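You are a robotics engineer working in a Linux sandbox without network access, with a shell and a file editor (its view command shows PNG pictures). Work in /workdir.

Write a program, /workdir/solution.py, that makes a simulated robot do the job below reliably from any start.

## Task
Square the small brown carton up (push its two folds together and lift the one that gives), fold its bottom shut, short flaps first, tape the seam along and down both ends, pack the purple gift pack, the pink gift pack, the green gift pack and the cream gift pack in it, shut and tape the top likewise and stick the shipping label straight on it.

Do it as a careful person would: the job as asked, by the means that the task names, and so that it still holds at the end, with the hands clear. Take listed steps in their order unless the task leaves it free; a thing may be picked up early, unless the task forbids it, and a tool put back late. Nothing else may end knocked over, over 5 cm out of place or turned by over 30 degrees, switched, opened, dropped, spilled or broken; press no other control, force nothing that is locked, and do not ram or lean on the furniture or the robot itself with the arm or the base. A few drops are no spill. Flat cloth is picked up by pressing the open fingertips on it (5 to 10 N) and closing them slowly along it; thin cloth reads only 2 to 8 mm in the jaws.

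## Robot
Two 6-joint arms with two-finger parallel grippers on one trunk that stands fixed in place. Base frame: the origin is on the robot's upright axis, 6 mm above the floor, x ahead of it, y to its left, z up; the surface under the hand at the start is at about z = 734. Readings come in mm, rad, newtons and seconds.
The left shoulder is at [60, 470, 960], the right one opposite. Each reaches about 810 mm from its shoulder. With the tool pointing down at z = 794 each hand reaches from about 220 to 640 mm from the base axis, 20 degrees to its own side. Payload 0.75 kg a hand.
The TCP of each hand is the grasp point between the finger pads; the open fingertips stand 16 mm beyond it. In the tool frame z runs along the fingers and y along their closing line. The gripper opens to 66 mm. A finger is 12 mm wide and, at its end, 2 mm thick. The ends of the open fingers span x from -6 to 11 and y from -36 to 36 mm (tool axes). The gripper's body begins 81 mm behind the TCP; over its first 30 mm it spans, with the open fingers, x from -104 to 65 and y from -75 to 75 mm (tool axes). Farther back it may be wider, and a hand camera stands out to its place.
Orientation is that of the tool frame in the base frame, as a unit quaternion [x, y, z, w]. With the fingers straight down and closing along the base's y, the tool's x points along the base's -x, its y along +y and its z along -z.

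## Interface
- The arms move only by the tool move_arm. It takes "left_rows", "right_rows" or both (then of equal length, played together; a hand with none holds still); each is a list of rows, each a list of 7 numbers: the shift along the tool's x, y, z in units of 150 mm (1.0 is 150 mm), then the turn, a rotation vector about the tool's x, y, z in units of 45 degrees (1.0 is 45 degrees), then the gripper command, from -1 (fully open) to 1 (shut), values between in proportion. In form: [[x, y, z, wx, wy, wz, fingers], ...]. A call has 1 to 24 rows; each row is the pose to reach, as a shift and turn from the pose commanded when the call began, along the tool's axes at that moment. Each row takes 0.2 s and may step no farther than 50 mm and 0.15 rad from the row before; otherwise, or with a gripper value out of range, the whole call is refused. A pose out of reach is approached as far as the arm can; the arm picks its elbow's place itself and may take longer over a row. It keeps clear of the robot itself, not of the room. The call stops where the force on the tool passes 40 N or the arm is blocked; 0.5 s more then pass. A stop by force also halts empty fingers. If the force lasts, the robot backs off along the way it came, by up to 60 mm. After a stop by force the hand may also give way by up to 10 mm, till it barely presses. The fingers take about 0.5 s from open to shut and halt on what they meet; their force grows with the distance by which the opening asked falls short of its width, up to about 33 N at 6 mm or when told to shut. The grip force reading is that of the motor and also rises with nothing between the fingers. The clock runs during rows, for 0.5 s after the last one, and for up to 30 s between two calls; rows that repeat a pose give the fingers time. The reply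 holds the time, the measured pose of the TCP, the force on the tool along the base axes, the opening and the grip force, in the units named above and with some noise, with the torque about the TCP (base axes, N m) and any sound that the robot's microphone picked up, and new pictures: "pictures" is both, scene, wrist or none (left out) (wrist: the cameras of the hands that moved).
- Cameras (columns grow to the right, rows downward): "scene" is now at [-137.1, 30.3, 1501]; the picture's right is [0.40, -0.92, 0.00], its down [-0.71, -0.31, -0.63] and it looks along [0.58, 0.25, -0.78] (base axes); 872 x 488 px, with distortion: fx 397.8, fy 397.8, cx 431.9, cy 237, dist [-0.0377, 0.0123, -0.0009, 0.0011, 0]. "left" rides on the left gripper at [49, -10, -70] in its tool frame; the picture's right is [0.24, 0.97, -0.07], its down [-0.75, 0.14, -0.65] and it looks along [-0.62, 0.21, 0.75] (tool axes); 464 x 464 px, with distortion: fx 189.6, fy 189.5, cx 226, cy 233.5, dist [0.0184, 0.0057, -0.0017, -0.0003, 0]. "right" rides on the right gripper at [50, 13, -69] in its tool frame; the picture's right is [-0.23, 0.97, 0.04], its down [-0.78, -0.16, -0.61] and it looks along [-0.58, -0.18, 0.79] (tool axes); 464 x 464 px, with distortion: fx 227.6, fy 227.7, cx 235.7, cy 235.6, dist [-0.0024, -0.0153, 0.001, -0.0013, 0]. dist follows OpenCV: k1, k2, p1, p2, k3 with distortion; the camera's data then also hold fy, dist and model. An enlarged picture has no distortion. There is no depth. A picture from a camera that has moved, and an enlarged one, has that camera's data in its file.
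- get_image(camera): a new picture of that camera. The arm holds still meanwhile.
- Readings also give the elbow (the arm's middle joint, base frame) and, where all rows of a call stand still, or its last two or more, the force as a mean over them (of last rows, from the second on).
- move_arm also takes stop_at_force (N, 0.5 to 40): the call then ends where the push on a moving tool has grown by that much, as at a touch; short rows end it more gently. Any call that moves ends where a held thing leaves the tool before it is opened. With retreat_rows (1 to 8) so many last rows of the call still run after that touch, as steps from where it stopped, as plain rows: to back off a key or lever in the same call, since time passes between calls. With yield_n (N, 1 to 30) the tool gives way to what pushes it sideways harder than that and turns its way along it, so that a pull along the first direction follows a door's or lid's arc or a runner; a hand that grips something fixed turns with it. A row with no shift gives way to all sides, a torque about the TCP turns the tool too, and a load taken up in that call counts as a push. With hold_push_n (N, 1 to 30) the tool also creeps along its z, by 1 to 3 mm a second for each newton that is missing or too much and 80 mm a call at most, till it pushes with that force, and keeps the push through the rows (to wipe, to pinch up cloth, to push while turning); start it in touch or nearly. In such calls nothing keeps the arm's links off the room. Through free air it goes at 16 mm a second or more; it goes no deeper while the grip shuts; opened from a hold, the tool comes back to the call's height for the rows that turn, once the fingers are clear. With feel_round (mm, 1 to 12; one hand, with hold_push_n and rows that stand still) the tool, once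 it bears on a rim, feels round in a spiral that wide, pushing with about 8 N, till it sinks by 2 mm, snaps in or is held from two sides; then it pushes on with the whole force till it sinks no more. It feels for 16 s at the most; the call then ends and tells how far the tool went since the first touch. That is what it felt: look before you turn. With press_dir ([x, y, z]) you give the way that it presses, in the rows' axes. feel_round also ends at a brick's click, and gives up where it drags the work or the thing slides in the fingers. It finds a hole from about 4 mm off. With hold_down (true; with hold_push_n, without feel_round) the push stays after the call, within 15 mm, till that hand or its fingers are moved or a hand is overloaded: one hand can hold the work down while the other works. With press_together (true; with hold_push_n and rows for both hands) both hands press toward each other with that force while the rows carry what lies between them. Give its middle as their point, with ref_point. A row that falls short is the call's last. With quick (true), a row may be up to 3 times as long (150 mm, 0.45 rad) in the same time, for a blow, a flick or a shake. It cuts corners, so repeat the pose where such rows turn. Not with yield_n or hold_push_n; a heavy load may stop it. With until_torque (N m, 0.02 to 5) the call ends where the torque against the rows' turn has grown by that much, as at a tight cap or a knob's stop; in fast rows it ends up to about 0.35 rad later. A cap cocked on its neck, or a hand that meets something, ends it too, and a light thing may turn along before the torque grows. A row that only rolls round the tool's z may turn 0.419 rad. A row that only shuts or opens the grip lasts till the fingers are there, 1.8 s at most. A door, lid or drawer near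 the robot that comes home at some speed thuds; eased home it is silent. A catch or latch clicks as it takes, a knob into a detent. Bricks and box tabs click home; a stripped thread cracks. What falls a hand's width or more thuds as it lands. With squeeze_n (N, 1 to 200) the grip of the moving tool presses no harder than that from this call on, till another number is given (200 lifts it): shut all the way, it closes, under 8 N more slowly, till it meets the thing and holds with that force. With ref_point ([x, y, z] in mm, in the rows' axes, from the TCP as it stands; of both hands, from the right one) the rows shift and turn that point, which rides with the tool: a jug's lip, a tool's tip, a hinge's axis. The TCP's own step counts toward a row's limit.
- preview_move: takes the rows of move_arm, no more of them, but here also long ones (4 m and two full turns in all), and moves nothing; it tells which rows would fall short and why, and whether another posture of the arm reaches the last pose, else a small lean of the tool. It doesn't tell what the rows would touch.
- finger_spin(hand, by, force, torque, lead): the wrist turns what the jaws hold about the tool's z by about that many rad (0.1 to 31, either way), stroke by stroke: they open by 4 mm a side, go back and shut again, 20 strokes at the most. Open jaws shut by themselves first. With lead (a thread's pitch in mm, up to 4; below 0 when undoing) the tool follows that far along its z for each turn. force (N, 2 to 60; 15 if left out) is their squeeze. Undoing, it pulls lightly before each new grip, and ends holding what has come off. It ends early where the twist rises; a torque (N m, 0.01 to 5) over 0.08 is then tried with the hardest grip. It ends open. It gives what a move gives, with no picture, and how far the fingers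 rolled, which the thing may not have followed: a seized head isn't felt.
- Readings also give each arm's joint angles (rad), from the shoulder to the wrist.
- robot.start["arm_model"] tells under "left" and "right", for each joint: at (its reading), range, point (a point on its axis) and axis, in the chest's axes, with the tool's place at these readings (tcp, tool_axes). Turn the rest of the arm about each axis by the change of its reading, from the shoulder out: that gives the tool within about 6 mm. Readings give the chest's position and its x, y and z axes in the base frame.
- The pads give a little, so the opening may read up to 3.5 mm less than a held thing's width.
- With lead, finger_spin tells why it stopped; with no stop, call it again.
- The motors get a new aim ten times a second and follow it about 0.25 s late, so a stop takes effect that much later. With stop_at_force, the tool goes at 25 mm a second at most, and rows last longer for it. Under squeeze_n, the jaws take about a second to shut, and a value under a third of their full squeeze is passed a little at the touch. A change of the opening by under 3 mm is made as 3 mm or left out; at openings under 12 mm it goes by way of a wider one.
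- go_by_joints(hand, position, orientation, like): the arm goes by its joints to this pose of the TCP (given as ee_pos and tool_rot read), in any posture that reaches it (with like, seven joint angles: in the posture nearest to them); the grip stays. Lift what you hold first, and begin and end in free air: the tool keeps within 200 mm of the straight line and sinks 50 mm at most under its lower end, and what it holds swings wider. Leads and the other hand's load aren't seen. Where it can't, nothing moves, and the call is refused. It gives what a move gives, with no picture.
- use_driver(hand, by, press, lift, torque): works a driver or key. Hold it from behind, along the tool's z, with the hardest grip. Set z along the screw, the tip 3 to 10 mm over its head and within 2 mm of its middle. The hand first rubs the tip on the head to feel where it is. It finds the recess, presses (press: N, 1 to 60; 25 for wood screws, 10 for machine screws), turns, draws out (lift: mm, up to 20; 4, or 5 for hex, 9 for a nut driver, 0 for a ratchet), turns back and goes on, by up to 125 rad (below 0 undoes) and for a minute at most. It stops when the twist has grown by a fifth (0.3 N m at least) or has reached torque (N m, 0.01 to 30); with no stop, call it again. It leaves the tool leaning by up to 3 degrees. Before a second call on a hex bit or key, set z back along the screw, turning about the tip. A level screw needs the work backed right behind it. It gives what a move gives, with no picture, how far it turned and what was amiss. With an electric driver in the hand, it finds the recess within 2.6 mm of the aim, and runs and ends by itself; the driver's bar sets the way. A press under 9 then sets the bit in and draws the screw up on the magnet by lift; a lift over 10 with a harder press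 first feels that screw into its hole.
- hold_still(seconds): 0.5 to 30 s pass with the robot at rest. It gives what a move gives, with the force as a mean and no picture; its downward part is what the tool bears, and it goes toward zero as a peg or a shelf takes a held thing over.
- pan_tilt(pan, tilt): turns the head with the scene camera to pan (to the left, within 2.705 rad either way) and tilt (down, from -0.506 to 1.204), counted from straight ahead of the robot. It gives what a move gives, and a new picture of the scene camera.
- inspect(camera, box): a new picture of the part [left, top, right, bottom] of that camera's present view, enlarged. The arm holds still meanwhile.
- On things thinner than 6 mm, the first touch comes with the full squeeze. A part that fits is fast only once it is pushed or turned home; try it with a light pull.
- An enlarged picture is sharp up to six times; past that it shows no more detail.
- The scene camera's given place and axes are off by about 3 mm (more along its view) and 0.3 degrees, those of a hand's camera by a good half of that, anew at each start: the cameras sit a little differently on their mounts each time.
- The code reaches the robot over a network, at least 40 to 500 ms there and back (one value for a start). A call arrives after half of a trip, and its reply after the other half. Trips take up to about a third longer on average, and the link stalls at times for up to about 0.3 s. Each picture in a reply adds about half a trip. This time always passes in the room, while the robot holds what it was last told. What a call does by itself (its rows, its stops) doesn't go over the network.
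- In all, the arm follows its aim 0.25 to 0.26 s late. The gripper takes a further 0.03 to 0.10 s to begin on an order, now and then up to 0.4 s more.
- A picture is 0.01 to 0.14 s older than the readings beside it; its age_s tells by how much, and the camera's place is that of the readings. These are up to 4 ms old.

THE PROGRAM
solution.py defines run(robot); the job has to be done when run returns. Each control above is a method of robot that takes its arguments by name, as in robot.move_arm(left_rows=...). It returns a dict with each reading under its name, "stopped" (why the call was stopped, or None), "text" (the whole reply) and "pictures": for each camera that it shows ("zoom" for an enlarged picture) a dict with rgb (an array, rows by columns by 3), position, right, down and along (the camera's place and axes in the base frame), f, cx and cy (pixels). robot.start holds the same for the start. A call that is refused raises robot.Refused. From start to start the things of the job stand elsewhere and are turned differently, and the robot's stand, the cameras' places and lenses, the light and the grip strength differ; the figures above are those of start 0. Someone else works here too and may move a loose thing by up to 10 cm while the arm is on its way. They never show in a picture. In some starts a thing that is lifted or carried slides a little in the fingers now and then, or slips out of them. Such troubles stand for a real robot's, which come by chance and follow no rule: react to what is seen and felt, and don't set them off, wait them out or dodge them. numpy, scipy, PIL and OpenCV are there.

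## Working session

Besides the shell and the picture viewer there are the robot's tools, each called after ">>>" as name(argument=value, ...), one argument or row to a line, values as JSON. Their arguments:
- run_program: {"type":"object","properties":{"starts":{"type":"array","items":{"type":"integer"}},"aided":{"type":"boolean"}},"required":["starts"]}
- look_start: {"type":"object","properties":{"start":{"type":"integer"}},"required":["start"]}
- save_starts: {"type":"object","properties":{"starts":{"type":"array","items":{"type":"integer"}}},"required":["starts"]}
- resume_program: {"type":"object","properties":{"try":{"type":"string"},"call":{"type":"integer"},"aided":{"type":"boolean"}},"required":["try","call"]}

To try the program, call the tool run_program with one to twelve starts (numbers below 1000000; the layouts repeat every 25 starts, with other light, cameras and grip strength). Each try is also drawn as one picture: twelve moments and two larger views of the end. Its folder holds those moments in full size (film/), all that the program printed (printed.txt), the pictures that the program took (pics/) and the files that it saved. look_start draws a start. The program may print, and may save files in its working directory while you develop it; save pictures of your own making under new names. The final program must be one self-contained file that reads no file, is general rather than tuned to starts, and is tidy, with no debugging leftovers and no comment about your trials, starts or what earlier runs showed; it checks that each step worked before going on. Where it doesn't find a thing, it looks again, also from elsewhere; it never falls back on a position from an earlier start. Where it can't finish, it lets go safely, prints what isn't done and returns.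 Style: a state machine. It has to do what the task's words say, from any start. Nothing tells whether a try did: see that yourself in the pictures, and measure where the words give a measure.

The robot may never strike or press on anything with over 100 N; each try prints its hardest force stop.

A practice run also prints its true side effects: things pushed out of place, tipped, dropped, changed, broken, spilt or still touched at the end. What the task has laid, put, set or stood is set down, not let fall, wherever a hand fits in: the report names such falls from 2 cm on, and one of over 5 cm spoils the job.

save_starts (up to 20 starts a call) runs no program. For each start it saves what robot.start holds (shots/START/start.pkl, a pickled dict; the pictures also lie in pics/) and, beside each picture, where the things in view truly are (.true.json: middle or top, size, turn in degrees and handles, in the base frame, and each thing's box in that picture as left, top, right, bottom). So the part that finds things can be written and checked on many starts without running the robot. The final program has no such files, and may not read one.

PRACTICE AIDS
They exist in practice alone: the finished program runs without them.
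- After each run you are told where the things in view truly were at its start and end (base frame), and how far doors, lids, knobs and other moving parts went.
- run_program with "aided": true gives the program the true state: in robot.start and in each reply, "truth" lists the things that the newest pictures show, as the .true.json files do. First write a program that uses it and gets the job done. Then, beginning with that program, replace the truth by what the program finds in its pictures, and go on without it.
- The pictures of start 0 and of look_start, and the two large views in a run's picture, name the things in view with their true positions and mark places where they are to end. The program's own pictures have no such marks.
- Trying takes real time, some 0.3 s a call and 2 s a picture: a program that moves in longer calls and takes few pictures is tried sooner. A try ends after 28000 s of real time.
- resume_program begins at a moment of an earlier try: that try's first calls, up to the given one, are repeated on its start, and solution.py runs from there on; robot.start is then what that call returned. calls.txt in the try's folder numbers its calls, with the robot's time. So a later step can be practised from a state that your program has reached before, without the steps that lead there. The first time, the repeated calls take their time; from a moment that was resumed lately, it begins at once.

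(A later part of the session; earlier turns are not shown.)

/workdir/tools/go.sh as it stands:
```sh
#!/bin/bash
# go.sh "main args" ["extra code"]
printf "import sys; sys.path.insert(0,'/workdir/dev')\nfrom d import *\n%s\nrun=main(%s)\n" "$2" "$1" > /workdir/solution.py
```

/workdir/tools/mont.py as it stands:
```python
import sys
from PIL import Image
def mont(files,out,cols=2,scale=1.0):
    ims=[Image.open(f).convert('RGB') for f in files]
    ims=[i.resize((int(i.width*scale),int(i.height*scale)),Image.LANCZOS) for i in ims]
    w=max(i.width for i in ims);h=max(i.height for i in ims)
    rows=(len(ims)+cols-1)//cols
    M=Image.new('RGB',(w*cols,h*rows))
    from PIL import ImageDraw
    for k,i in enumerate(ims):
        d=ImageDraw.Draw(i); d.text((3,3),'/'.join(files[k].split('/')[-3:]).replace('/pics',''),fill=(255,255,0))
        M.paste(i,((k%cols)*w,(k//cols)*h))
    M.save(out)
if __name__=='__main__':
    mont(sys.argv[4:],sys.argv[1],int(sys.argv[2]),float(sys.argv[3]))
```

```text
truly, parts that move: small brown carton back wall turns from 90 (shut) to 0 (open) degrees: 178 at the start, 47.2 to 178 on the way, 90 at the end; small brown carton back top flap turns from 90 (shut) to 0 (open) degrees: 0 at the start, -48.1 to 89.6 on the way, 89.5 at the end; small brown carton back bottom flap turns from 90 (shut) to 0 (open) degrees: 0 at the start, 0 to 90 on the way, 90 at the end; small brown carton left wall turns from 90 (shut) to 0 (open) degrees: 2 at the start, 2 to 132.8 on the way, 90 at the end; small brown carton front top flap turns from 90 (shut) to 0 (open) degrees: 0 at the start, -47.7 to 90.3 on the way, 90.1 at the end; small brown carton front bottom flap turns from 90 (shut) to 0 (open) degrees: 0 at the start, 0 to 90.3 on the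 way, 90 at the end; small brown carton left top flap turns from 90 (shut) to 0 (open) degrees: 0 at the start, 0 to 159.1 on the way, 89.8 at the end; small brown carton left bottom flap turns from 90 (shut) to 0 (open) degrees: 0 at the start, -2.2 to 161.2 on the way, 89.7 at the end

start 1007: the program ran to its end; ended at 1115 s after 498 calls; force stops 0; side effects: none; picture: runs/144_start1007/film.png
truly, at the start (base frame, mm): small brown carton middle [364.0, 169.0, 742.0], turned -86.0 degrees; purple gift pack middle [247.0, 386.0, 759.0], turned -74.0 degrees; small brown carton inside top [319.0, 166.0, 829.0], turned -86.0 degrees; pink gift pack middle [539.0, 482.0, 759.0], turned 85.0 degrees; green gift pack middle [561.0, 296.0, 759.0], turned -101.0 degrees; cream gift pack middle [409.0, 392.0, 759.0], turned -30.0 degrees; shipping label middle [624.0, -118.0, 816.0], turned -86.0 degrees; small brown carton back bottom flap middle [282.0, -6.0, 752.0], turned to 0.0 degrees (shut 90.0, open 0.0); small brown carton back wall middle [375.0, 0.0, 752.0], turned to 178.0 degrees (shut 90.0, open 0.0); small brown carton front bottom flap middle [270.0, 163.0, 742.0], turned to 0.0 degrees (shut 90.0, open 0.0); small brown carton left bottom flap middle [272.0, 198.0, 749.0], turned to 0.0 degrees (shut 90.0, open 0.0); small brown carton left wall middle [361.0, 205.0, 749.0], turned to 2.0 degrees (shut 90.0, open 0.0); small brown carton back top flap middle [469.0, 6.0, 752.0], turned to 0.0 degrees (shut 90.0, open 0.0); small brown carton front top flap middle [457.0, 176.0, 742.0], turned to 0.0 degrees (shut 90.0, open 0.0); small brown carton left top flap middle [451.0, 211.0, 749.0], turned to 0.0 degrees (shut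 90.0, open 0.0); red tape gun middle [421.0, -283.0, 769.0], turned 30.0 degrees
truly, at the end (base frame, mm): small brown carton middle [394.0, -3.0, 793.0], turned -175.0 degrees; purple gift pack middle [321.0, 85.0, 766.0], turned -86.0 degrees; green gift pack middle [314.0, 82.0, 802.0], turned -85.0 degrees; cream gift pack middle [382.0, 85.0, 799.0], turned -86.0 degrees; shipping label middle [388.0, 47.0, 846.0], turned -85.0 degrees; red tape gun middle [429.0, -277.0, 769.0], turned 31.0 degrees; white liner pad middle [516.0, -587.0, 753.0], turned -80.0 degrees; small brown carton back wall middle [380.0, 170.0, 793.0], turned to 89.9 degrees (shut 90.0, open 0.0); small brown carton back top flap middle [384.0, 127.0, 843.0], turned to 90.1 degrees (shut 90.0, open 0.0)
truly, parts that move: small brown carton back bottom flap turns from 90 (shut) to 0 (open) degrees: 0 at the start, 0 to 90.3 on the way, 90 at the end; small brown carton back wall turns from 90 (shut) to 0 (open) degrees: 178 at the start, 45.8 to 178 on the way, 89.9 at the end; small brown carton front bottom flap turns from 90 (shut) to 0 (open) degrees: 0 at the start, 0 to 90.4 on the way, 90 at the end; small brown carton left bottom flap turns from 90 (shut) to 0 (open) degrees: 0 at the start, -1.3 to 164.4 on the way, 89.7 at the end; small brown carton left wall turns from 90 (shut) to 0 (open) degrees: 2 at the start, 2 to 134.2 on the way, 90.1 at the end; small brown carton back top flap turns from 90 (shut) to 0 (open) degrees: 0 at the start, -45.1 to 90.1 on the way, 90.1 at the end; small brown carton front top flap turns from 90 (shut) to 0 (open) degrees: 0 at the start, -45 to 90.3 on the way, 90.1 at the end; small brown carton left top flap turns from 90 (shut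) to 0 (open) degrees: 0 at the start, 0 to 157.6 on the way, 89.8 at the end

start 1008: the program ran to its end; ended at 1171 s after 503 calls; force stops 0; side effects: none; picture: runs/144_start1008/film.png
truly, at the start (base frame, mm): small brown carton middle [396.0, 60.0, 732.0], turned -76.0 degrees; purple gift pack middle [262.0, 321.0, 748.0], turned -103.0 degrees; small brown carton inside top [353.0, 49.0, 819.0], turned -76.0 degrees; pink gift pack middle [352.0, 308.0, 748.0], turned -78.0 degrees; green gift pack middle [598.0, 334.0, 748.0], turned -50.0 degrees; cream gift pack middle [468.0, 358.0, 748.0], turned -102.0 degrees; shipping label middle [670.0, -206.0, 806.0], turned -91.0 degrees; small brown carton back bottom flap middle [345.0, -127.0, 742.0], turned to 0.0 degrees (shut 90.0, open 0.0); small brown carton front bottom flap middle [305.0, 38.0, 732.0], turned to 0.0 degrees (shut 90.0, open 0.0); small brown carton left bottom flap middle [300.0, 73.0, 739.0], turned to 0.0 degrees (shut 90.0, open 0.0); small brown carton back wall middle [437.0, -105.0, 742.0], turned to 178.0 degrees (shut 90.0, open 0.0); small brown carton left wall middle [388.0, 94.0, 739.0], turned to 2.0 degrees (shut 90.0, open 0.0); small brown carton back top flap middle [528.0, -83.0, 742.0], turned to 0.0 degrees (shut 90.0, open 0.0); small brown carton front top flap middle [487.0, 82.0, 732.0], turned to 0.0 degrees (shut 90.0, open 0.0); small brown carton left top flap middle [475.0, 116.0, 739.0], turned to 0.0 degrees (shut 90.0, open 0.0); pink ribbon reel middle [660.0, 396.0, 742.0], turned -86.0 degrees
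truly, at the end (base frame, mm): small brown carton middle [393.0, -2.0, 783.0], turned -175.0 degrees; purple gift pack middle [323.0, 78.0, 755.0], turned -84.0 degrees; pink gift pack middle [383.0, 84.0, 751.0], turned -85.0 degrees; green gift pack middle [309.0, 90.0, 790.0], turned -85.0 degrees; cream gift pack middle [376.0, 84.0, 786.0], turned -85.0 degrees; shipping label middle [383.0, 47.0, 836.0], turned -86.0 degrees; red tape gun middle [494.0, -388.0, 759.0], turned 6.0 degrees; small brown carton back wall middle [377.0, 171.0, 783.0], turned to 90.7 degrees (shut 90.0, open 0.0); small brown carton back top flap middle [380.0, 128.0, 833.0], turned to 90.2 degrees (shut 90.0, open 0.0)
truly, parts that move: small brown carton back bottom flap turns from 90 (shut) to 0 (open) degrees: 0 at the start, 0 to 90.4 on the way, 90 at the end; small brown carton front bottom flap turns from 90 (shut) to 0 (open) degrees: 0 at the start, 0 to 90.5 on the way, 90 at the end; small brown carton left bottom flap turns from 90 (shut) to 0 (open) degrees: 0 at the start, -1.3 to 164.1 on the way, 91.3 at the end; small brown carton back wall turns from 90 (shut) to 0 (open) degrees: 178 at the start, 45.6 to 178 on the way, 90.7 at the end; small brown carton left wall turns from 90 (shut) to 0 (open) degrees: 2 at the start, 2 to 134.4 on the way, 89.2 at the end; small brown carton back top flap turns from 90 (shut) to 0 (open) degrees: 0 at the start, -48.7 to 90.3 on the way, 90.2 at the end; small brown carton front top flap turns from 90 (shut) to 0 (open) degrees: 0 at the start, -49.3 to 90.3 on the way, 90.2 at the end; small brown carton left top flap turns from 90 (shut) to 0 (open) degrees: 0 at the start, 0 to 160.5 on the way, 89.9 at the end

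start 1009: the program ran to its end; ended at 1031 s after 503 calls; force stops 0; side effects: none; picture: runs/144_start1009/film.png
truly, at the start (base frame, mm): small brown carton middle [338.0, 129.0, 751.0], turned -91.0 degrees; purple gift pack middle [581.0, 419.0, 769.0], turned -73.0 degrees; small brown carton inside top [294.0, 130.0, 838.0], turned -91.0 degrees; pink gift pack middle [378.0, 424.0, 769.0], turned -78.0 degrees; green gift pack middle [467.0, 422.0, 769.0], turned -95.0 degrees; cream gift pack middle [271.0, 407.0, 769.0], turned 70.0 degrees; shipping label middle [648.0, -127.0, 825.0], turned -83.0 degrees; small brown carton back wall middle [335.0, -41.0, 761.0], turned to 178.0 degrees (shut 90.0, open 0.0); small brown carton back top flap middle [429.0, -43.0, 761.0], turned to 0.0 degrees (shut 90.0, open 0.0); small brown carton back bottom flap middle [241.0, -39.0, 761.0], turned to 0.0 degrees (shut 90.0, open 0.0); small brown carton front top flap middle [432.0, 127.0, 751.0], turned to 0.0 degrees (shut 90.0, open 0.0); small brown carton left wall middle [339.0, 164.0, 758.0], turned to 2.0 degrees (shut 90.0, open 0.0); small brown carton left top flap middle [429.0, 162.0, 758.0], turned to 0.0 degrees (shut 90.0, open 0.0); small brown carton front bottom flap middle [244.0, 131.0, 751.0], turned to 0.0 degrees (shut 90.0, open 0.0); small brown carton left bottom flap middle [249.0, 166.0, 758.0], turned to 0.0 degrees (shut 90.0, open 0.0); label feeder middle [674.0, -124.0, 787.0], turned -83.0 degrees
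truly, at the end (base frame, mm): small brown carton middle [394.0, -10.0, 802.0], turned -176.0 degrees; purple gift pack middle [328.0, 71.0, 776.0], turned -90.0 degrees; small brown carton inside top [388.0, 76.0, 757.0], turned -176.0 degrees; pink gift pack middle [393.0, 79.0, 772.0], turned -88.0 degrees; green gift pack middle [318.0, 70.0, 813.0], turned -87.0 degrees; cream gift pack middle [382.0, 77.0, 810.0], turned 92.0 degrees; shipping label middle [390.0, 38.0, 855.0], turned -86.0 degrees; red tape gun middle [444.0, -341.0, 779.0], turned 9.0 degrees; small brown carton back wall middle [386.0, 163.0, 802.0], turned to 88.8 degrees (shut 90.0, open 0.0); small brown carton back top flap middle [389.0, 120.0, 853.0], turned to 89.8 degrees (shut 90.0, open 0.0); white liner pad middle [528.0, -600.0, 763.0], turned -82.0 degrees
truly, parts that move: small brown carton back wall turns from 90 (shut) to 0 (open) degrees: 178 at the start, 46.3 to 178 on the way, 88.8 at the end; small brown carton back top flap turns from 90 (shut) to 0 (open) degrees: 0 at the start, -48.7 to 89.8 on the way, 89.8 at the end; small brown carton back bottom flap turns from 90 (shut) to 0 (open) degrees: 0 at the start, 0 to 90.1 on the way, 90 at the end; small brown carton front top flap turns from 90 (shut) to 0 (open) degrees: 0 at the start, -48.8 to 90.3 on the way, 90.1 at the end; small brown carton left wall turns from 90 (shut) to 0 (open) degrees: 2 at the start, 2 to 133.7 on the way, 91.2 at the end; small brown carton left top flap turns from 90 (shut) to 0 (open) degrees: 0 at the start, 0 to 155.3 on the way, 89.8 at the end; small brown carton front bottom flap turns from 90 (shut) to 0 (open) degrees: 0 at the start, 0 to 90.5 on the way, 90 at the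 end; small brown carton left bottom flap turns from 90 (shut) to 0 (open) degrees: 0 at the start, -0.9 to 163.7 on the way, 90.4 at the end

start 1010: the program ran to its end; ended at 1237 s after 515 calls; force stops 0; side effects: none; picture: runs/144_start1010/film.png
truly, at the start (base frame, mm): small brown carton middle [459.0, 102.0, 746.0], turned -90.0 degrees; purple gift pack middle [666.0, 204.0, 762.0], turned -91.0 degrees; small brown carton inside top [415.0, 101.0, 833.0], turned -90.0 degrees; pink gift pack middle [570.0, 388.0, 762.0], turned -126.0 degrees; green gift pack middle [425.0, 408.0, 762.0], turned -95.0 degrees; cream gift pack middle [287.0, 374.0, 762.0], turned -97.0 degrees; shipping label middle [648.0, -204.0, 819.0], turned -91.0 degrees; small brown carton back bottom flap middle [367.0, -69.0, 756.0], turned to 0.0 degrees (shut 90.0, open 0.0); small brown carton front bottom flap middle [365.0, 101.0, 746.0], turned to 0.0 degrees (shut 90.0, open 0.0); small brown carton left bottom flap middle [369.0, 136.0, 753.0], turned to 0.0 degrees (shut 90.0, open 0.0); small brown carton back wall middle [461.0, -68.0, 756.0], turned to 178.0 degrees (shut 90.0, open 0.0); small brown carton left wall middle [459.0, 137.0, 753.0], turned to 2.0 degrees (shut 90.0, open 0.0); small brown carton back top flap middle [555.0, -67.0, 756.0], turned to 0.0 degrees (shut 90.0, open 0.0); small brown carton front top flap middle [553.0, 103.0, 746.0], turned to 0.0 degrees (shut 90.0, open 0.0); small brown carton left top flap middle [549.0, 138.0, 753.0], turned to 0.0 degrees (shut 90.0, open 0.0); red tape gun middle [430.0, -260.0, 773.0], turned -1.0 degrees
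truly, at the end (base frame, mm): small brown carton middle [388.0, 0.0, 797.0], turned -176.0 degrees; purple gift pack middle [319.0, 83.0, 769.0], turned -84.0 degrees; pink gift pack middle [382.0, 98.0, 765.0], turned -86.0 degrees; green gift pack middle [310.0, 78.0, 804.0], turned -85.0 degrees; cream gift pack middle [376.0, 87.0, 801.0], turned -85.0 degrees; shipping label middle [382.0, 46.0, 849.0], turned -86.0 degrees; red tape gun middle [435.0, -261.0, 773.0], turned -2.0 degrees; white liner pad middle [475.0, -635.0, 758.0], turned -88.0 degrees; small brown carton back wall middle [373.0, 173.0, 797.0], turned to 90.8 degrees (shut 90.0, open 0.0); small brown carton back top flap middle [376.0, 130.0, 847.0], turned to 90.1 degrees (shut 90.0, open 0.0)
truly, parts that move: small brown carton back bottom flap turns from 90 (shut) to 0 (open) degrees: 0 at the start, 0 to 90.4 on the way, 90 at the end; small brown carton front bottom flap turns from 90 (shut) to 0 (open) degrees: 0 at the start, -0.7 to 90.5 on the way, 90 at the end; small brown carton left bottom flap turns from 90 (shut) to 0 (open) degrees: 0 at the start, -1 to 163.8 on the way, 91.2 at the end; small brown carton back wall turns from 90 (shut) to 0 (open) degrees: 178 at the start, 45.7 to 178 on the way, 90.8 at the end; small brown carton left wall turns from 90 (shut) to 0 (open) degrees: 2 at the start, 2 to 134.3 on the way, 89.2 at the end; small brown carton back top flap turns from 90 (shut) to 0 (open) degrees: 0 at the start, -32.2 to 90.2 on the way, 90.1 at the end; small brown carton front top flap turns from 90 (shut) to 0 (open) degrees: 0 at the start, -32 to 90.3 on the way, 90.1 at the end; small brown carton left top flap turns from 90 (shut) to 0 (open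) degrees: 0 at the start, 0 to 160.2 on the way, 89.8 at the end

start 1011: the program ran to its end; ended at 1175 s after 550 calls; force stops 0; side effects: none; picture: runs/144_start1011/film.png
truly, at the start (base frame, mm): small brown carton middle [387.0, 170.0, 746.0], turned -61.0 degrees; purple gift pack middle [467.0, 467.0, 763.0], turned 86.0 degrees; small brown carton inside top [347.0, 149.0, 833.0], turned -61.0 degrees; pink gift pack middle [399.0, 444.0, 763.0], turned -90.0 degrees; green gift pack middle [555.0, 512.0, 763.0], turned -95.0 degrees; cream gift pack middle [280.0, 416.0, 763.0], turned -89.0 degrees; shipping label middle [622.0, -161.0, 820.0], turned -95.0 degrees; small brown carton front bottom flap middle [304.0, 125.0, 746.0], turned to 0.0 degrees (shut 90.0, open 0.0); small brown carton back bottom flap middle [386.0, -24.0, 756.0], turned to 0.0 degrees (shut 90.0, open 0.0); small brown carton left bottom flap middle [291.0, 158.0, 753.0], turned to 0.0 degrees (shut 90.0, open 0.0); small brown carton back wall middle [468.0, 21.0, 756.0], turned to 178.0 degrees (shut 90.0, open 0.0); small brown carton left wall middle [370.0, 201.0, 753.0], turned to 2.0 degrees (shut 90.0, open 0.0); small brown carton front top flap middle [469.0, 215.0, 746.0], turned to 0.0 degrees (shut 90.0, open 0.0); small brown carton back top flap middle [550.0, 66.0, 756.0], turned to 0.0 degrees (shut 90.0, open 0.0); small brown carton left top flap middle [449.0, 244.0, 753.0], turned to 0.0 degrees (shut 90.0, open 0.0); red tape gun middle [392.0, -271.0, 774.0], turned -13.0 degrees
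truly, at the end (base frame, mm): small brown carton middle [390.0, -8.0, 797.0], turned -177.0 degrees; purple gift pack middle [323.0, 75.0, 770.0], turned 93.0 degrees; green gift pack middle [311.0, 76.0, 807.0], turned -86.0 degrees; cream gift pack middle [379.0, 78.0, 803.0], turned -87.0 degrees; shipping label middle [386.0, 37.0, 850.0], turned -87.0 degrees; red tape gun middle [397.0, -275.0, 774.0], turned -14.0 degrees; white liner pad middle [480.0, -590.0, 757.0], turned -85.0 degrees; small brown carton back wall middle [378.0, 165.0, 797.0], turned to 90.6 degrees (shut 90.0, open 0.0); small brown carton back top flap middle [380.0, 122.0, 848.0], turned to 89.9 degrees (shut 90.0, open 0.0); grey tray blank fourth wall middle [428.0, -735.0, 753.0], turned to 24.5 degrees (shut 90.0, open 0.0)
truly, parts that move: small brown carton front bottom flap turns from 90 (shut) to 0 (open) degrees: 0 at the start, -0.8 to 90.4 on the way, 90 at the end; small brown carton back bottom flap turns from 90 (shut) to 0 (open) degrees: 0 at the start, 0 to 90.1 on the way, 90 at the end; small brown carton left bottom flap turns from 90 (shut) to 0 (open) degrees: 0 at the start, -0.6 to 163.2 on the way, 90.2 at the end; small brown carton back wall turns from 90 (shut) to 0 (open) degrees: 178 at the start, 46.6 to 178 on the way, 90.6 at the end; small brown carton left wall turns from 90 (shut) to 0 (open) degrees: 2 at the start, 2 to 133.4 on the way, 89.4 at the end; small brown carton front top flap turns from 90 (shut) to 0 (open) degrees: 0 at the start, -31.9 to 90.3 on the way, 90.1 at the end; small brown carton back top flap turns from 90 (shut) to 0 (open) degrees: 0 at the start, -32.5 to 89.9 on the way, 89.9 at the end; small brown carton left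 top flap turns from 90 (shut) to 0 (open) degrees: 0 at the start, 0 to 160.4 on the way, 89.9 at the end
pack_gift: a thing is no longer where it was
```

```bash
cd /workdir && ls runs/144_start1003 && ls runs/144_start1003/pics | tail -60 | tr '\n' ' '; tail -60 runs/144_start1003/calls.txt | cut -c1-200; cat runs/144_start1003/printed.txt
```

```text
calls.txt
film
film.png
pics
printed.txt
solution.py
351_zoom.json 351_zoom.png 352_scene.json 352_scene.png 353_zoom.json 353_zoom.png 354_scene.json 354_scene.png 355_zoom.json 355_zoom.png 358_left.json 358_left.png 363_zoom.json 363_zoom.png 364_scene.json 364_scene.png 365_zoom.json 365_zoom.png 366_scene.json 366_scene.png 367_zoom.json 367_zoom.png 368_scene.json 368_scene.png 369_zoom.json 369_zoom.png 372_left.json 372_left.png 377_zoom.json 377_zoom.png 378_scene.json 378_scene.png 379_zoom.json 379_zoom.png 380_scene.json 380_scene.png 381_zoom.json 381_zoom.png 382_scene.json 382_scene.png 383_zoom.json 383_zoom.png 386_left.json 386_left.png 391_zoom.json 391_zoom.png 392_scene.json 392_scene.png 393_zoom.json 393_zoom.png 394_scene.json 394_scene.png 395_zoom.json 395_zoom.png 396_scene.json 396_scene.png 397_zoom.json 397_zoom.png 400_left.json 400_left.png 307 696.9 s move_arm
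308 698.3 s move_arm
309 700.9 s move_arm
310 705.0 s move_arm
311 705.4 s inspect
312 706.3 s get_image
313 707.0 s inspect
314 707.9 s get_image
315 708.6 s inspect
316 709.4 s get_image
317 710.2 s inspect
318 712.2 s move_arm
319 717.2 s move_arm
320 717.6 s get_image
321 719.9 s move_arm
322 721.3 s move_arm
323 723.8 s move_arm
324 727.9 s move_arm
325 728.2 s inspect
326 729.1 s get_image
327 729.9 s inspect
328 730.7 s get_image
329 731.4 s inspect
330 732.3 s get_image
331 733.2 s inspect
332 735.2 s move_arm
333 740.0 s move_arm
334 740.5 s get_image
335 742.9 s move_arm
336 744.3 s move_arm
337 746.7 s move_arm
338 750.9 s move_arm
339 751.3 s inspect
340 752.1 s get_image
341 752.9 s inspect
342 753.7 s get_image
343 754.4 s inspect
344 755.1 s get_image
345 756.0 s inspect
346 757.9 s move_arm
347 762.7 s move_arm
348 763.0 s get_image
349 765.3 s move_arm
350 766.7 s move_arm
351 769.2 s move_arm
352 773.4 s move_arm
353 773.7 s inspect
354 774.6 s get_image
355 775.3 s inspect
356 776.1 s get_image
357 776.8 s inspect
358 777.6 s get_image
359 778.6 s inspect
360 780.5 s move_arm
361 785.4 s move_arm
362 785.8 s get_image
363 788.1 s move_arm
364 789.6 s move_arm
365 792.1 s move_arm
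366 796.2 s move_arm
pack_gift: a thing is no longer where it was
pack_gift: a thing is no longer where it was
pack_gift: a thing is no longer where it was
pack_gift: a thing is no longer where it was
pack_gift: a thing is no longer where it was
Not done: pack the pink gift pack; pack the green gift pack; pack the cream gift pack; shut and tape its top; stick the label on.
```

View /workdir/runs/144_start1003/film.png

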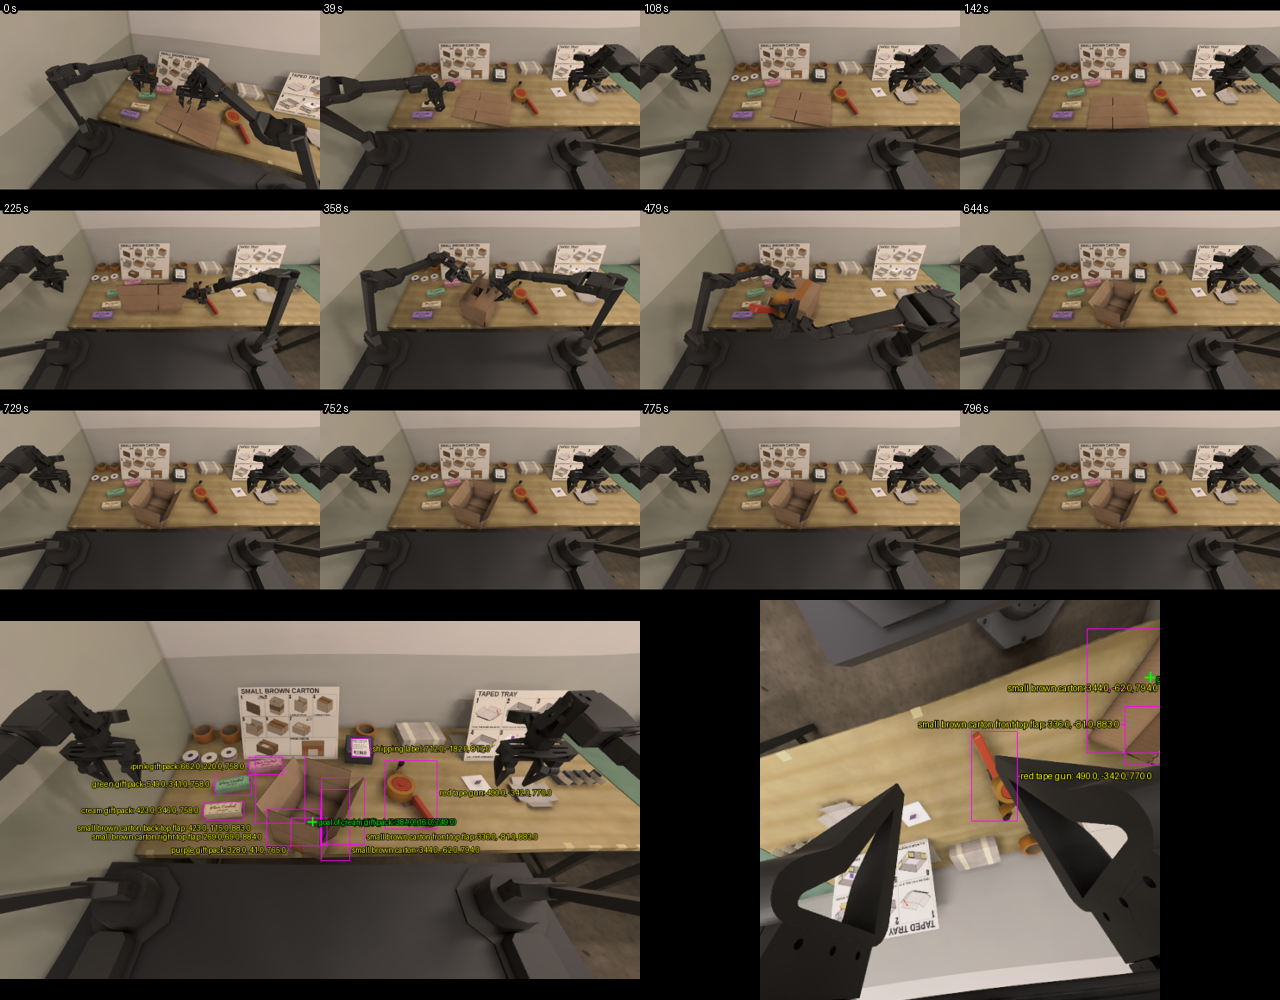

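```bash
cd /workdir && P=runs/144_start1003/pics && python3 tools/mont.py v/a.png 3 1 $P/393_zoom.png $P/400_left.png $P/386_left.png $P/372_left.png $P/358_left.png $P/379_zoom.png; cat $P/400_left.json; echo; cat $P/393_zoom.json; cat dev/d.py | head -120
```

```text
{"position": [629.9, 277.1, 856.7], "right": [0.8885, 0.4465, 0.1058], "down": [0.0961, -0.4066, 0.9085], "along": [0.4487, -0.7971, -0.4042], "f": 230.5, "cx": 238.0, "cy": 233.2, "fy": 230.7, "dist": [0.0553, -0.0361, 0.0007, -0.0003, 0], "model": "radial", "age_s": 0.112}
{"position": [-129.8, -0.0, 1502.4], "right": [0.0001, -1.0, 0.0], "down": [-0.7634, 0.0, -0.6459], "along": [0.6459, 0.0, -0.7634], "f": 3446.6, "cx": 1144.4, "cy": 639.6, "age_s": 0.102}"""harness for the real program: logs calls, pictures, fits and pickles the job at each state"""
import sys,time,copyreg,traceback; sys.path.insert(0,'/workdir/dev')
import h
from h import *
class Tap:
    def __init__(s,robot,n=0):
        s.r=robot; s.start=robot.start; s.Refused=robot.Refused; s.n=n; s.T={}; s.new={}; s.job=None; s.full=open('full.txt','w',buffering=1); os.makedirs('my',exist_ok=True); s.peak=0; s.pics=True
    def __reduce__(s): return (int,())
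    def __getattr__(s,name):
        def f(**k):
            fr=[x for x in traceback.extract_stack() if x.filename.endswith('g_job.py')]
            r=getattr(s.r,name)(**k); s.n+=1; arms=s.job.rig.arms
            if 'left_ee_pos' in r:
                for a in arms: a.read(r); s.peak=max(s.peak,np.linalg.norm(a.force))
            if r.get('pictures'): s.new={t['name']:t for t in r.get('truth') or []}; s.T.update(s.new)
            for n,c in r.get('pictures',{}).items() if s.pics else ():
                Image.fromarray(c['rgb']).save(f'my/{s.n:03d}_{n}.png',compress_level=1)
                json.dump({**{a:(b.tolist() if hasattr(b,'tolist') else b) for a,b in c.items() if a!='rgb'},'shift':s.job.eyes.shift.tolist(),'state':getattr(s.job.state,'__name__',''),'arms':{a.side:dict(p=a.reading.p.tolist(),R=a.reading.R.tolist(),q=a.joints.tolist(),w=a.width,off=a.camera_offset.tolist()) for a in arms},'truth':s.new},open(f'my/{s.n:03d}_{n}.json','w'))
            print(f"#{s.n} L{fr[-1].lineno if fr else 0} {name}",*[f"{a.side[0]} p{I(a.pose.p)} F{I(a.force)} w{a.width} s{a.squeeze:.0f} q{I(np.degrees(a.joints))}" for a in arms if a.side+'_rows' in k or k.get('hand')==a.side],file=s.full)
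            if name not in('inspect','get_image'):
                ex=[l[:160] for l in r['text'].split('\n') if not l.startswith(('time_s','left_','right_','chest','head pan','left joints allow','right joints allow','stops so far'))]
                if ex:
                    print('   !!',ex,file=s.full); ex=[l for l in ex if 'as much as was asked' not in l and not re.fullmatch('heard:( rip,?| snap,?)+',l)]
                    if ex: print(f'   #{s.n} L{fr[-1].lineno if fr else 0} !!',*[re.sub(r'\(the readings.*|; the commanded.*|, approached as far as the arm can','',l) for l in ex])
            if name=='go_by_joints': print(f'   #{s.n} swing')
            return r
        return f
NOTE=[]
def watch(tap):
    def wrap(name,fmt):
        f=getattr(h,name); f=getattr(f,'inner',f)
        def g(*a,**k):
            r=f(*a,**k)
            try: NOTE.append(f'#{tap.n}'+fmt(r,*a))
            except Exception as e: NOTE.append(f'#{tap.n}{name}?{type(e).__name__}')
            return r
        g.inner=f; setattr(h,name,g)
    def near(F):
        c=[(np.linalg.norm(F@o-vec(*t['centre'])),F@o-t['centre']) for n,t in tap.new.items() if 'centre' in t and 'goal' not in n for o in [vec(-37,-10,0) if 'gun' in n else vec(0,0,-t['size'][2]/2) if 'pack' in n else vec(0,0,0)]]
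        c=[x for x in c if x[0]<60]
        return I(min(c,key=lambda x:x[0])[1]) if c else ''
    def cart(r,*a):
        o=f'C{r[1]:.2f} '+cstr(r[0])
        if 'small brown carton' in tap.new:
            t=truecarton(tap.new,r[0]); e=np.abs(np.r_[r[0].frame.p-t.frame.p,2*wrapped(r[0].frame.yaw-t.frame.yaw),r[0].corner-t.corner,(vec(*r[0].upper)-t.upper)*.7])
            o=f'C{r[1]:.2f}'+(I(r[0].upper) if a[3] else '')+(f'th{t.corner:.0f}' if abs(t.corner-90)>4 else '')+(' ERR '+cstr(r[0],t) if e.max()>9 else '')
        return o
    def held(r,views,shape,frame,pivot,*a):
        d=frame.inverse()@r[0]; o=f'H{r[1]:.2f}{I(d@pivot-pivot)}{I(np.degrees(rotvec(d.R)))}'
        if len(shape)>1 and 'red tape gun' in tap.new: o+='rollerErr'+I(r[0]@Gun.ROLLER-truegun(tap.new['red tape gun'],r[0])@(Gun.ROLLER+(37,10,0)))
        return o+(near(r[0]) if len(shape)==1 else '')
    wrap('find_tape',lambda r,*a:'T'+''.join('.<>#'[a+2*b] for a,b in r).replace('#####','='))
    wrap('label_stands_out',lambda r,*a:f'X{r:.2f}'); wrap('find_stuck_label',lambda r,v,p:f'X{r[1]:.2f}{I((p.inverse()@r[0]).p)}yaw{(p.inverse()@r[0]).yaw:.1f}')
    wrap('find_band',lambda r,*a:f'B{r[0]},{r[1]:.2f}'); wrap('find_carton',cart); wrap('find_held',held)
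    wrap('slide',lambda r,*a:f'S{r[1]:.2f}'+near(r[0]))
    wrap('find_tumbled_pack',lambda r,*a:f'TUMBLED{r[1]:.2f}{I(r[0].top.p)}{I(r[0].size)}')
    st=getattr(Bench.still_there,'inner',Bench.still_there)
    def still(b,arm,shape,frame,**k):
        n=len(NOTE); r=None
        try: r=st(b,arm,shape,frame,**k); return r
        finally: NOTE[n:]=[NOTE[n+7]+'/'+max(NOTE[n:]).split('S')[1]+(I((frame.inverse()@r).p) if r else '')] if len(NOTE)>n+7 else NOTE[n:]
    still.inner=st; Bench.still_there=still
    wrap('find_lying_carton',lambda r,*a:f'Ly{r[2]:.2f} th{r[1]:.0f}'+near(r[0]))
    wrap('calibrate',lambda r,*a:f'cal{r[2]:.2f} '+' '.join(str(np.degrees(z)).replace('  ',' ') for z in r[0].values())+I(r[1]))
    for n in('find_flat_carton','find_pack','find_gun','find_label'): wrap(n,lambda r,*a,n=n:f'{n[5]}{r[0]:.2f}')
def states(run):
    Job.check_bottom_short_flaps=Job.fold_top_flaps=Job.survey
    return pickle.load(open(sorted(glob.glob(f'/workdir/runs/{run}*/job.pkl'))[0],'rb'))
def main(resume=None,until=None,hook=None):
    def run(robot):
        sys.stdout=open('out.txt','w',buffering=1); tap=Tap(robot,resume[1] if resume else 0); log={}
        if resume:
            log={k:v for k,v in states(resume[0]).items() if k<=tap.n}; job=pickle.loads(log[tap.n]); job.rig.robot=tap
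        else: job=Job(tap)
        job.__dict__.setdefault('piles',[0.,0.]); job.bench.packs={c:p if isinstance(p,Pack) else Pack(p,job.bench.pack_size) for c,p in job.bench.packs.items()}
        tap.job=job; watch(tap); job.bench.__dict__.setdefault('gape',2.0)
        try:
            if hook: hook(job)
            while True:
                w=job.eyes.wide
                if w: job.eyes.wide=copy.copy(w); job.eyes.wide.tones=None
                log[tap.n]=pickle.dumps(job); job.eyes.wide=w; pickle.dump(log,open('job.pkl','wb'))
                if not job.state or job.state.__name__==until or sum(job.failures.values())>getattr(job,'most',6): break
                n,name,t0=tap.n,job.state.__name__,time.process_time(); tap.peak=0; NOTE.clear()
                try: job.step()
                finally: print(f'@{n} {name} F{tap.peak:.0f} {time.process_time()-t0:.0f}s',*NOTE)
            print(f'@{tap.n} END',job.to_do[:1])
        except Exception: print(traceback.format_exc()[-900:])
    return run
def wristview(p):
    """the view that Eyes.wrist gave for a logged picture"""
    c=loadpic(p); side=p[:-4].split('_')[-1]; A=c['arms'][side]; arm=Arm(side,pickle.load(open('/workdir/shots/0/start.pkl','rb'))); arm.motors=np.array(A['q']); arm.width=A['w']
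    return View(c,arm.pose@Pose(A['off'])@Pose(A['p'],A['R']).inverse(),arm.finger_blocks()),c,arm
```

View /workdir/v/a.png

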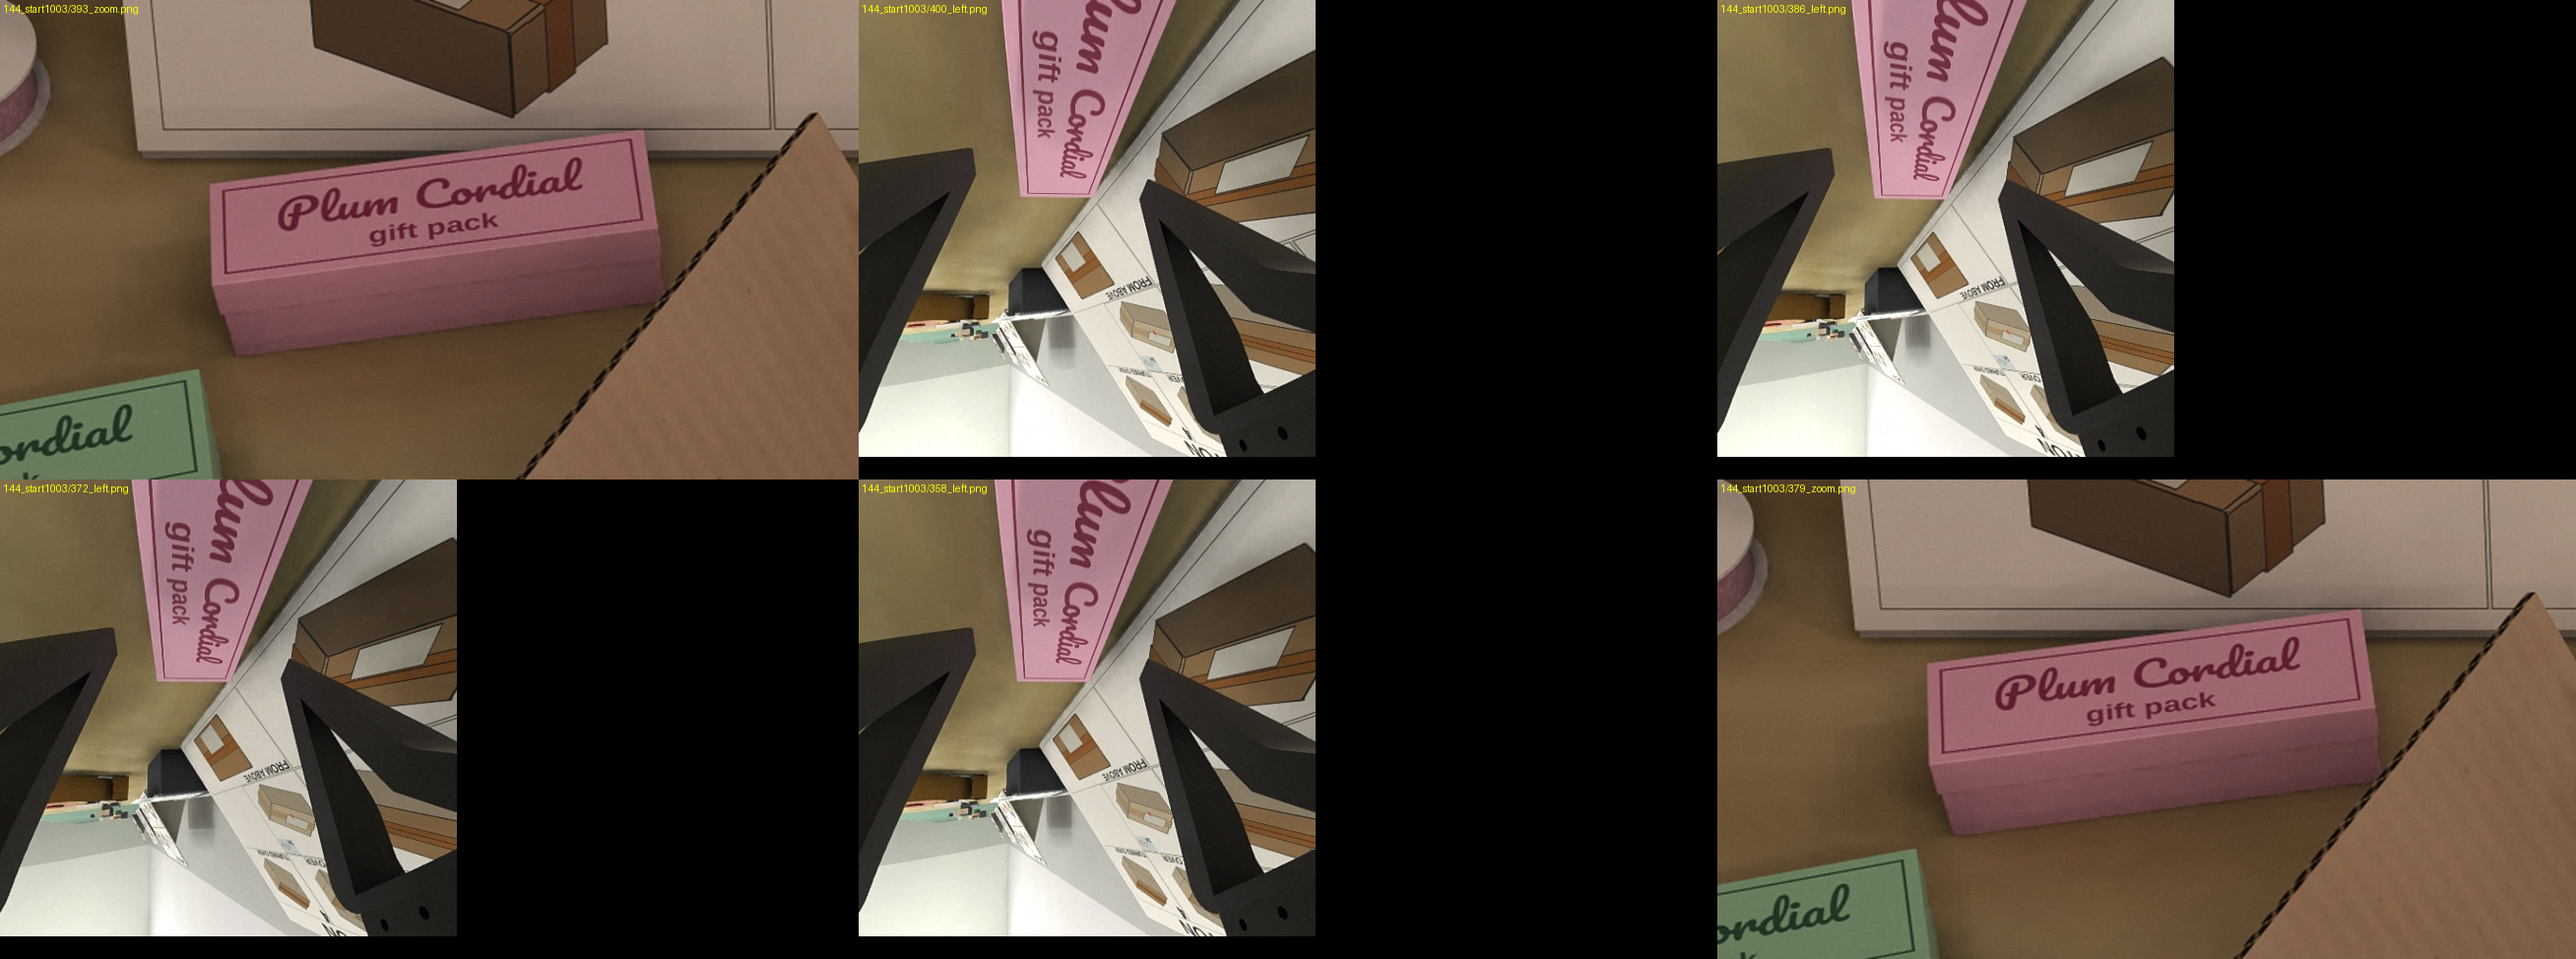

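```bash
cd /workdir && cp solution.py old/solution_144.py && tools/go.sh "" && cat solution.py && sync
```

```text
import sys; sys.path.insert(0,'/workdir/dev')
from d import *

run=main()
```

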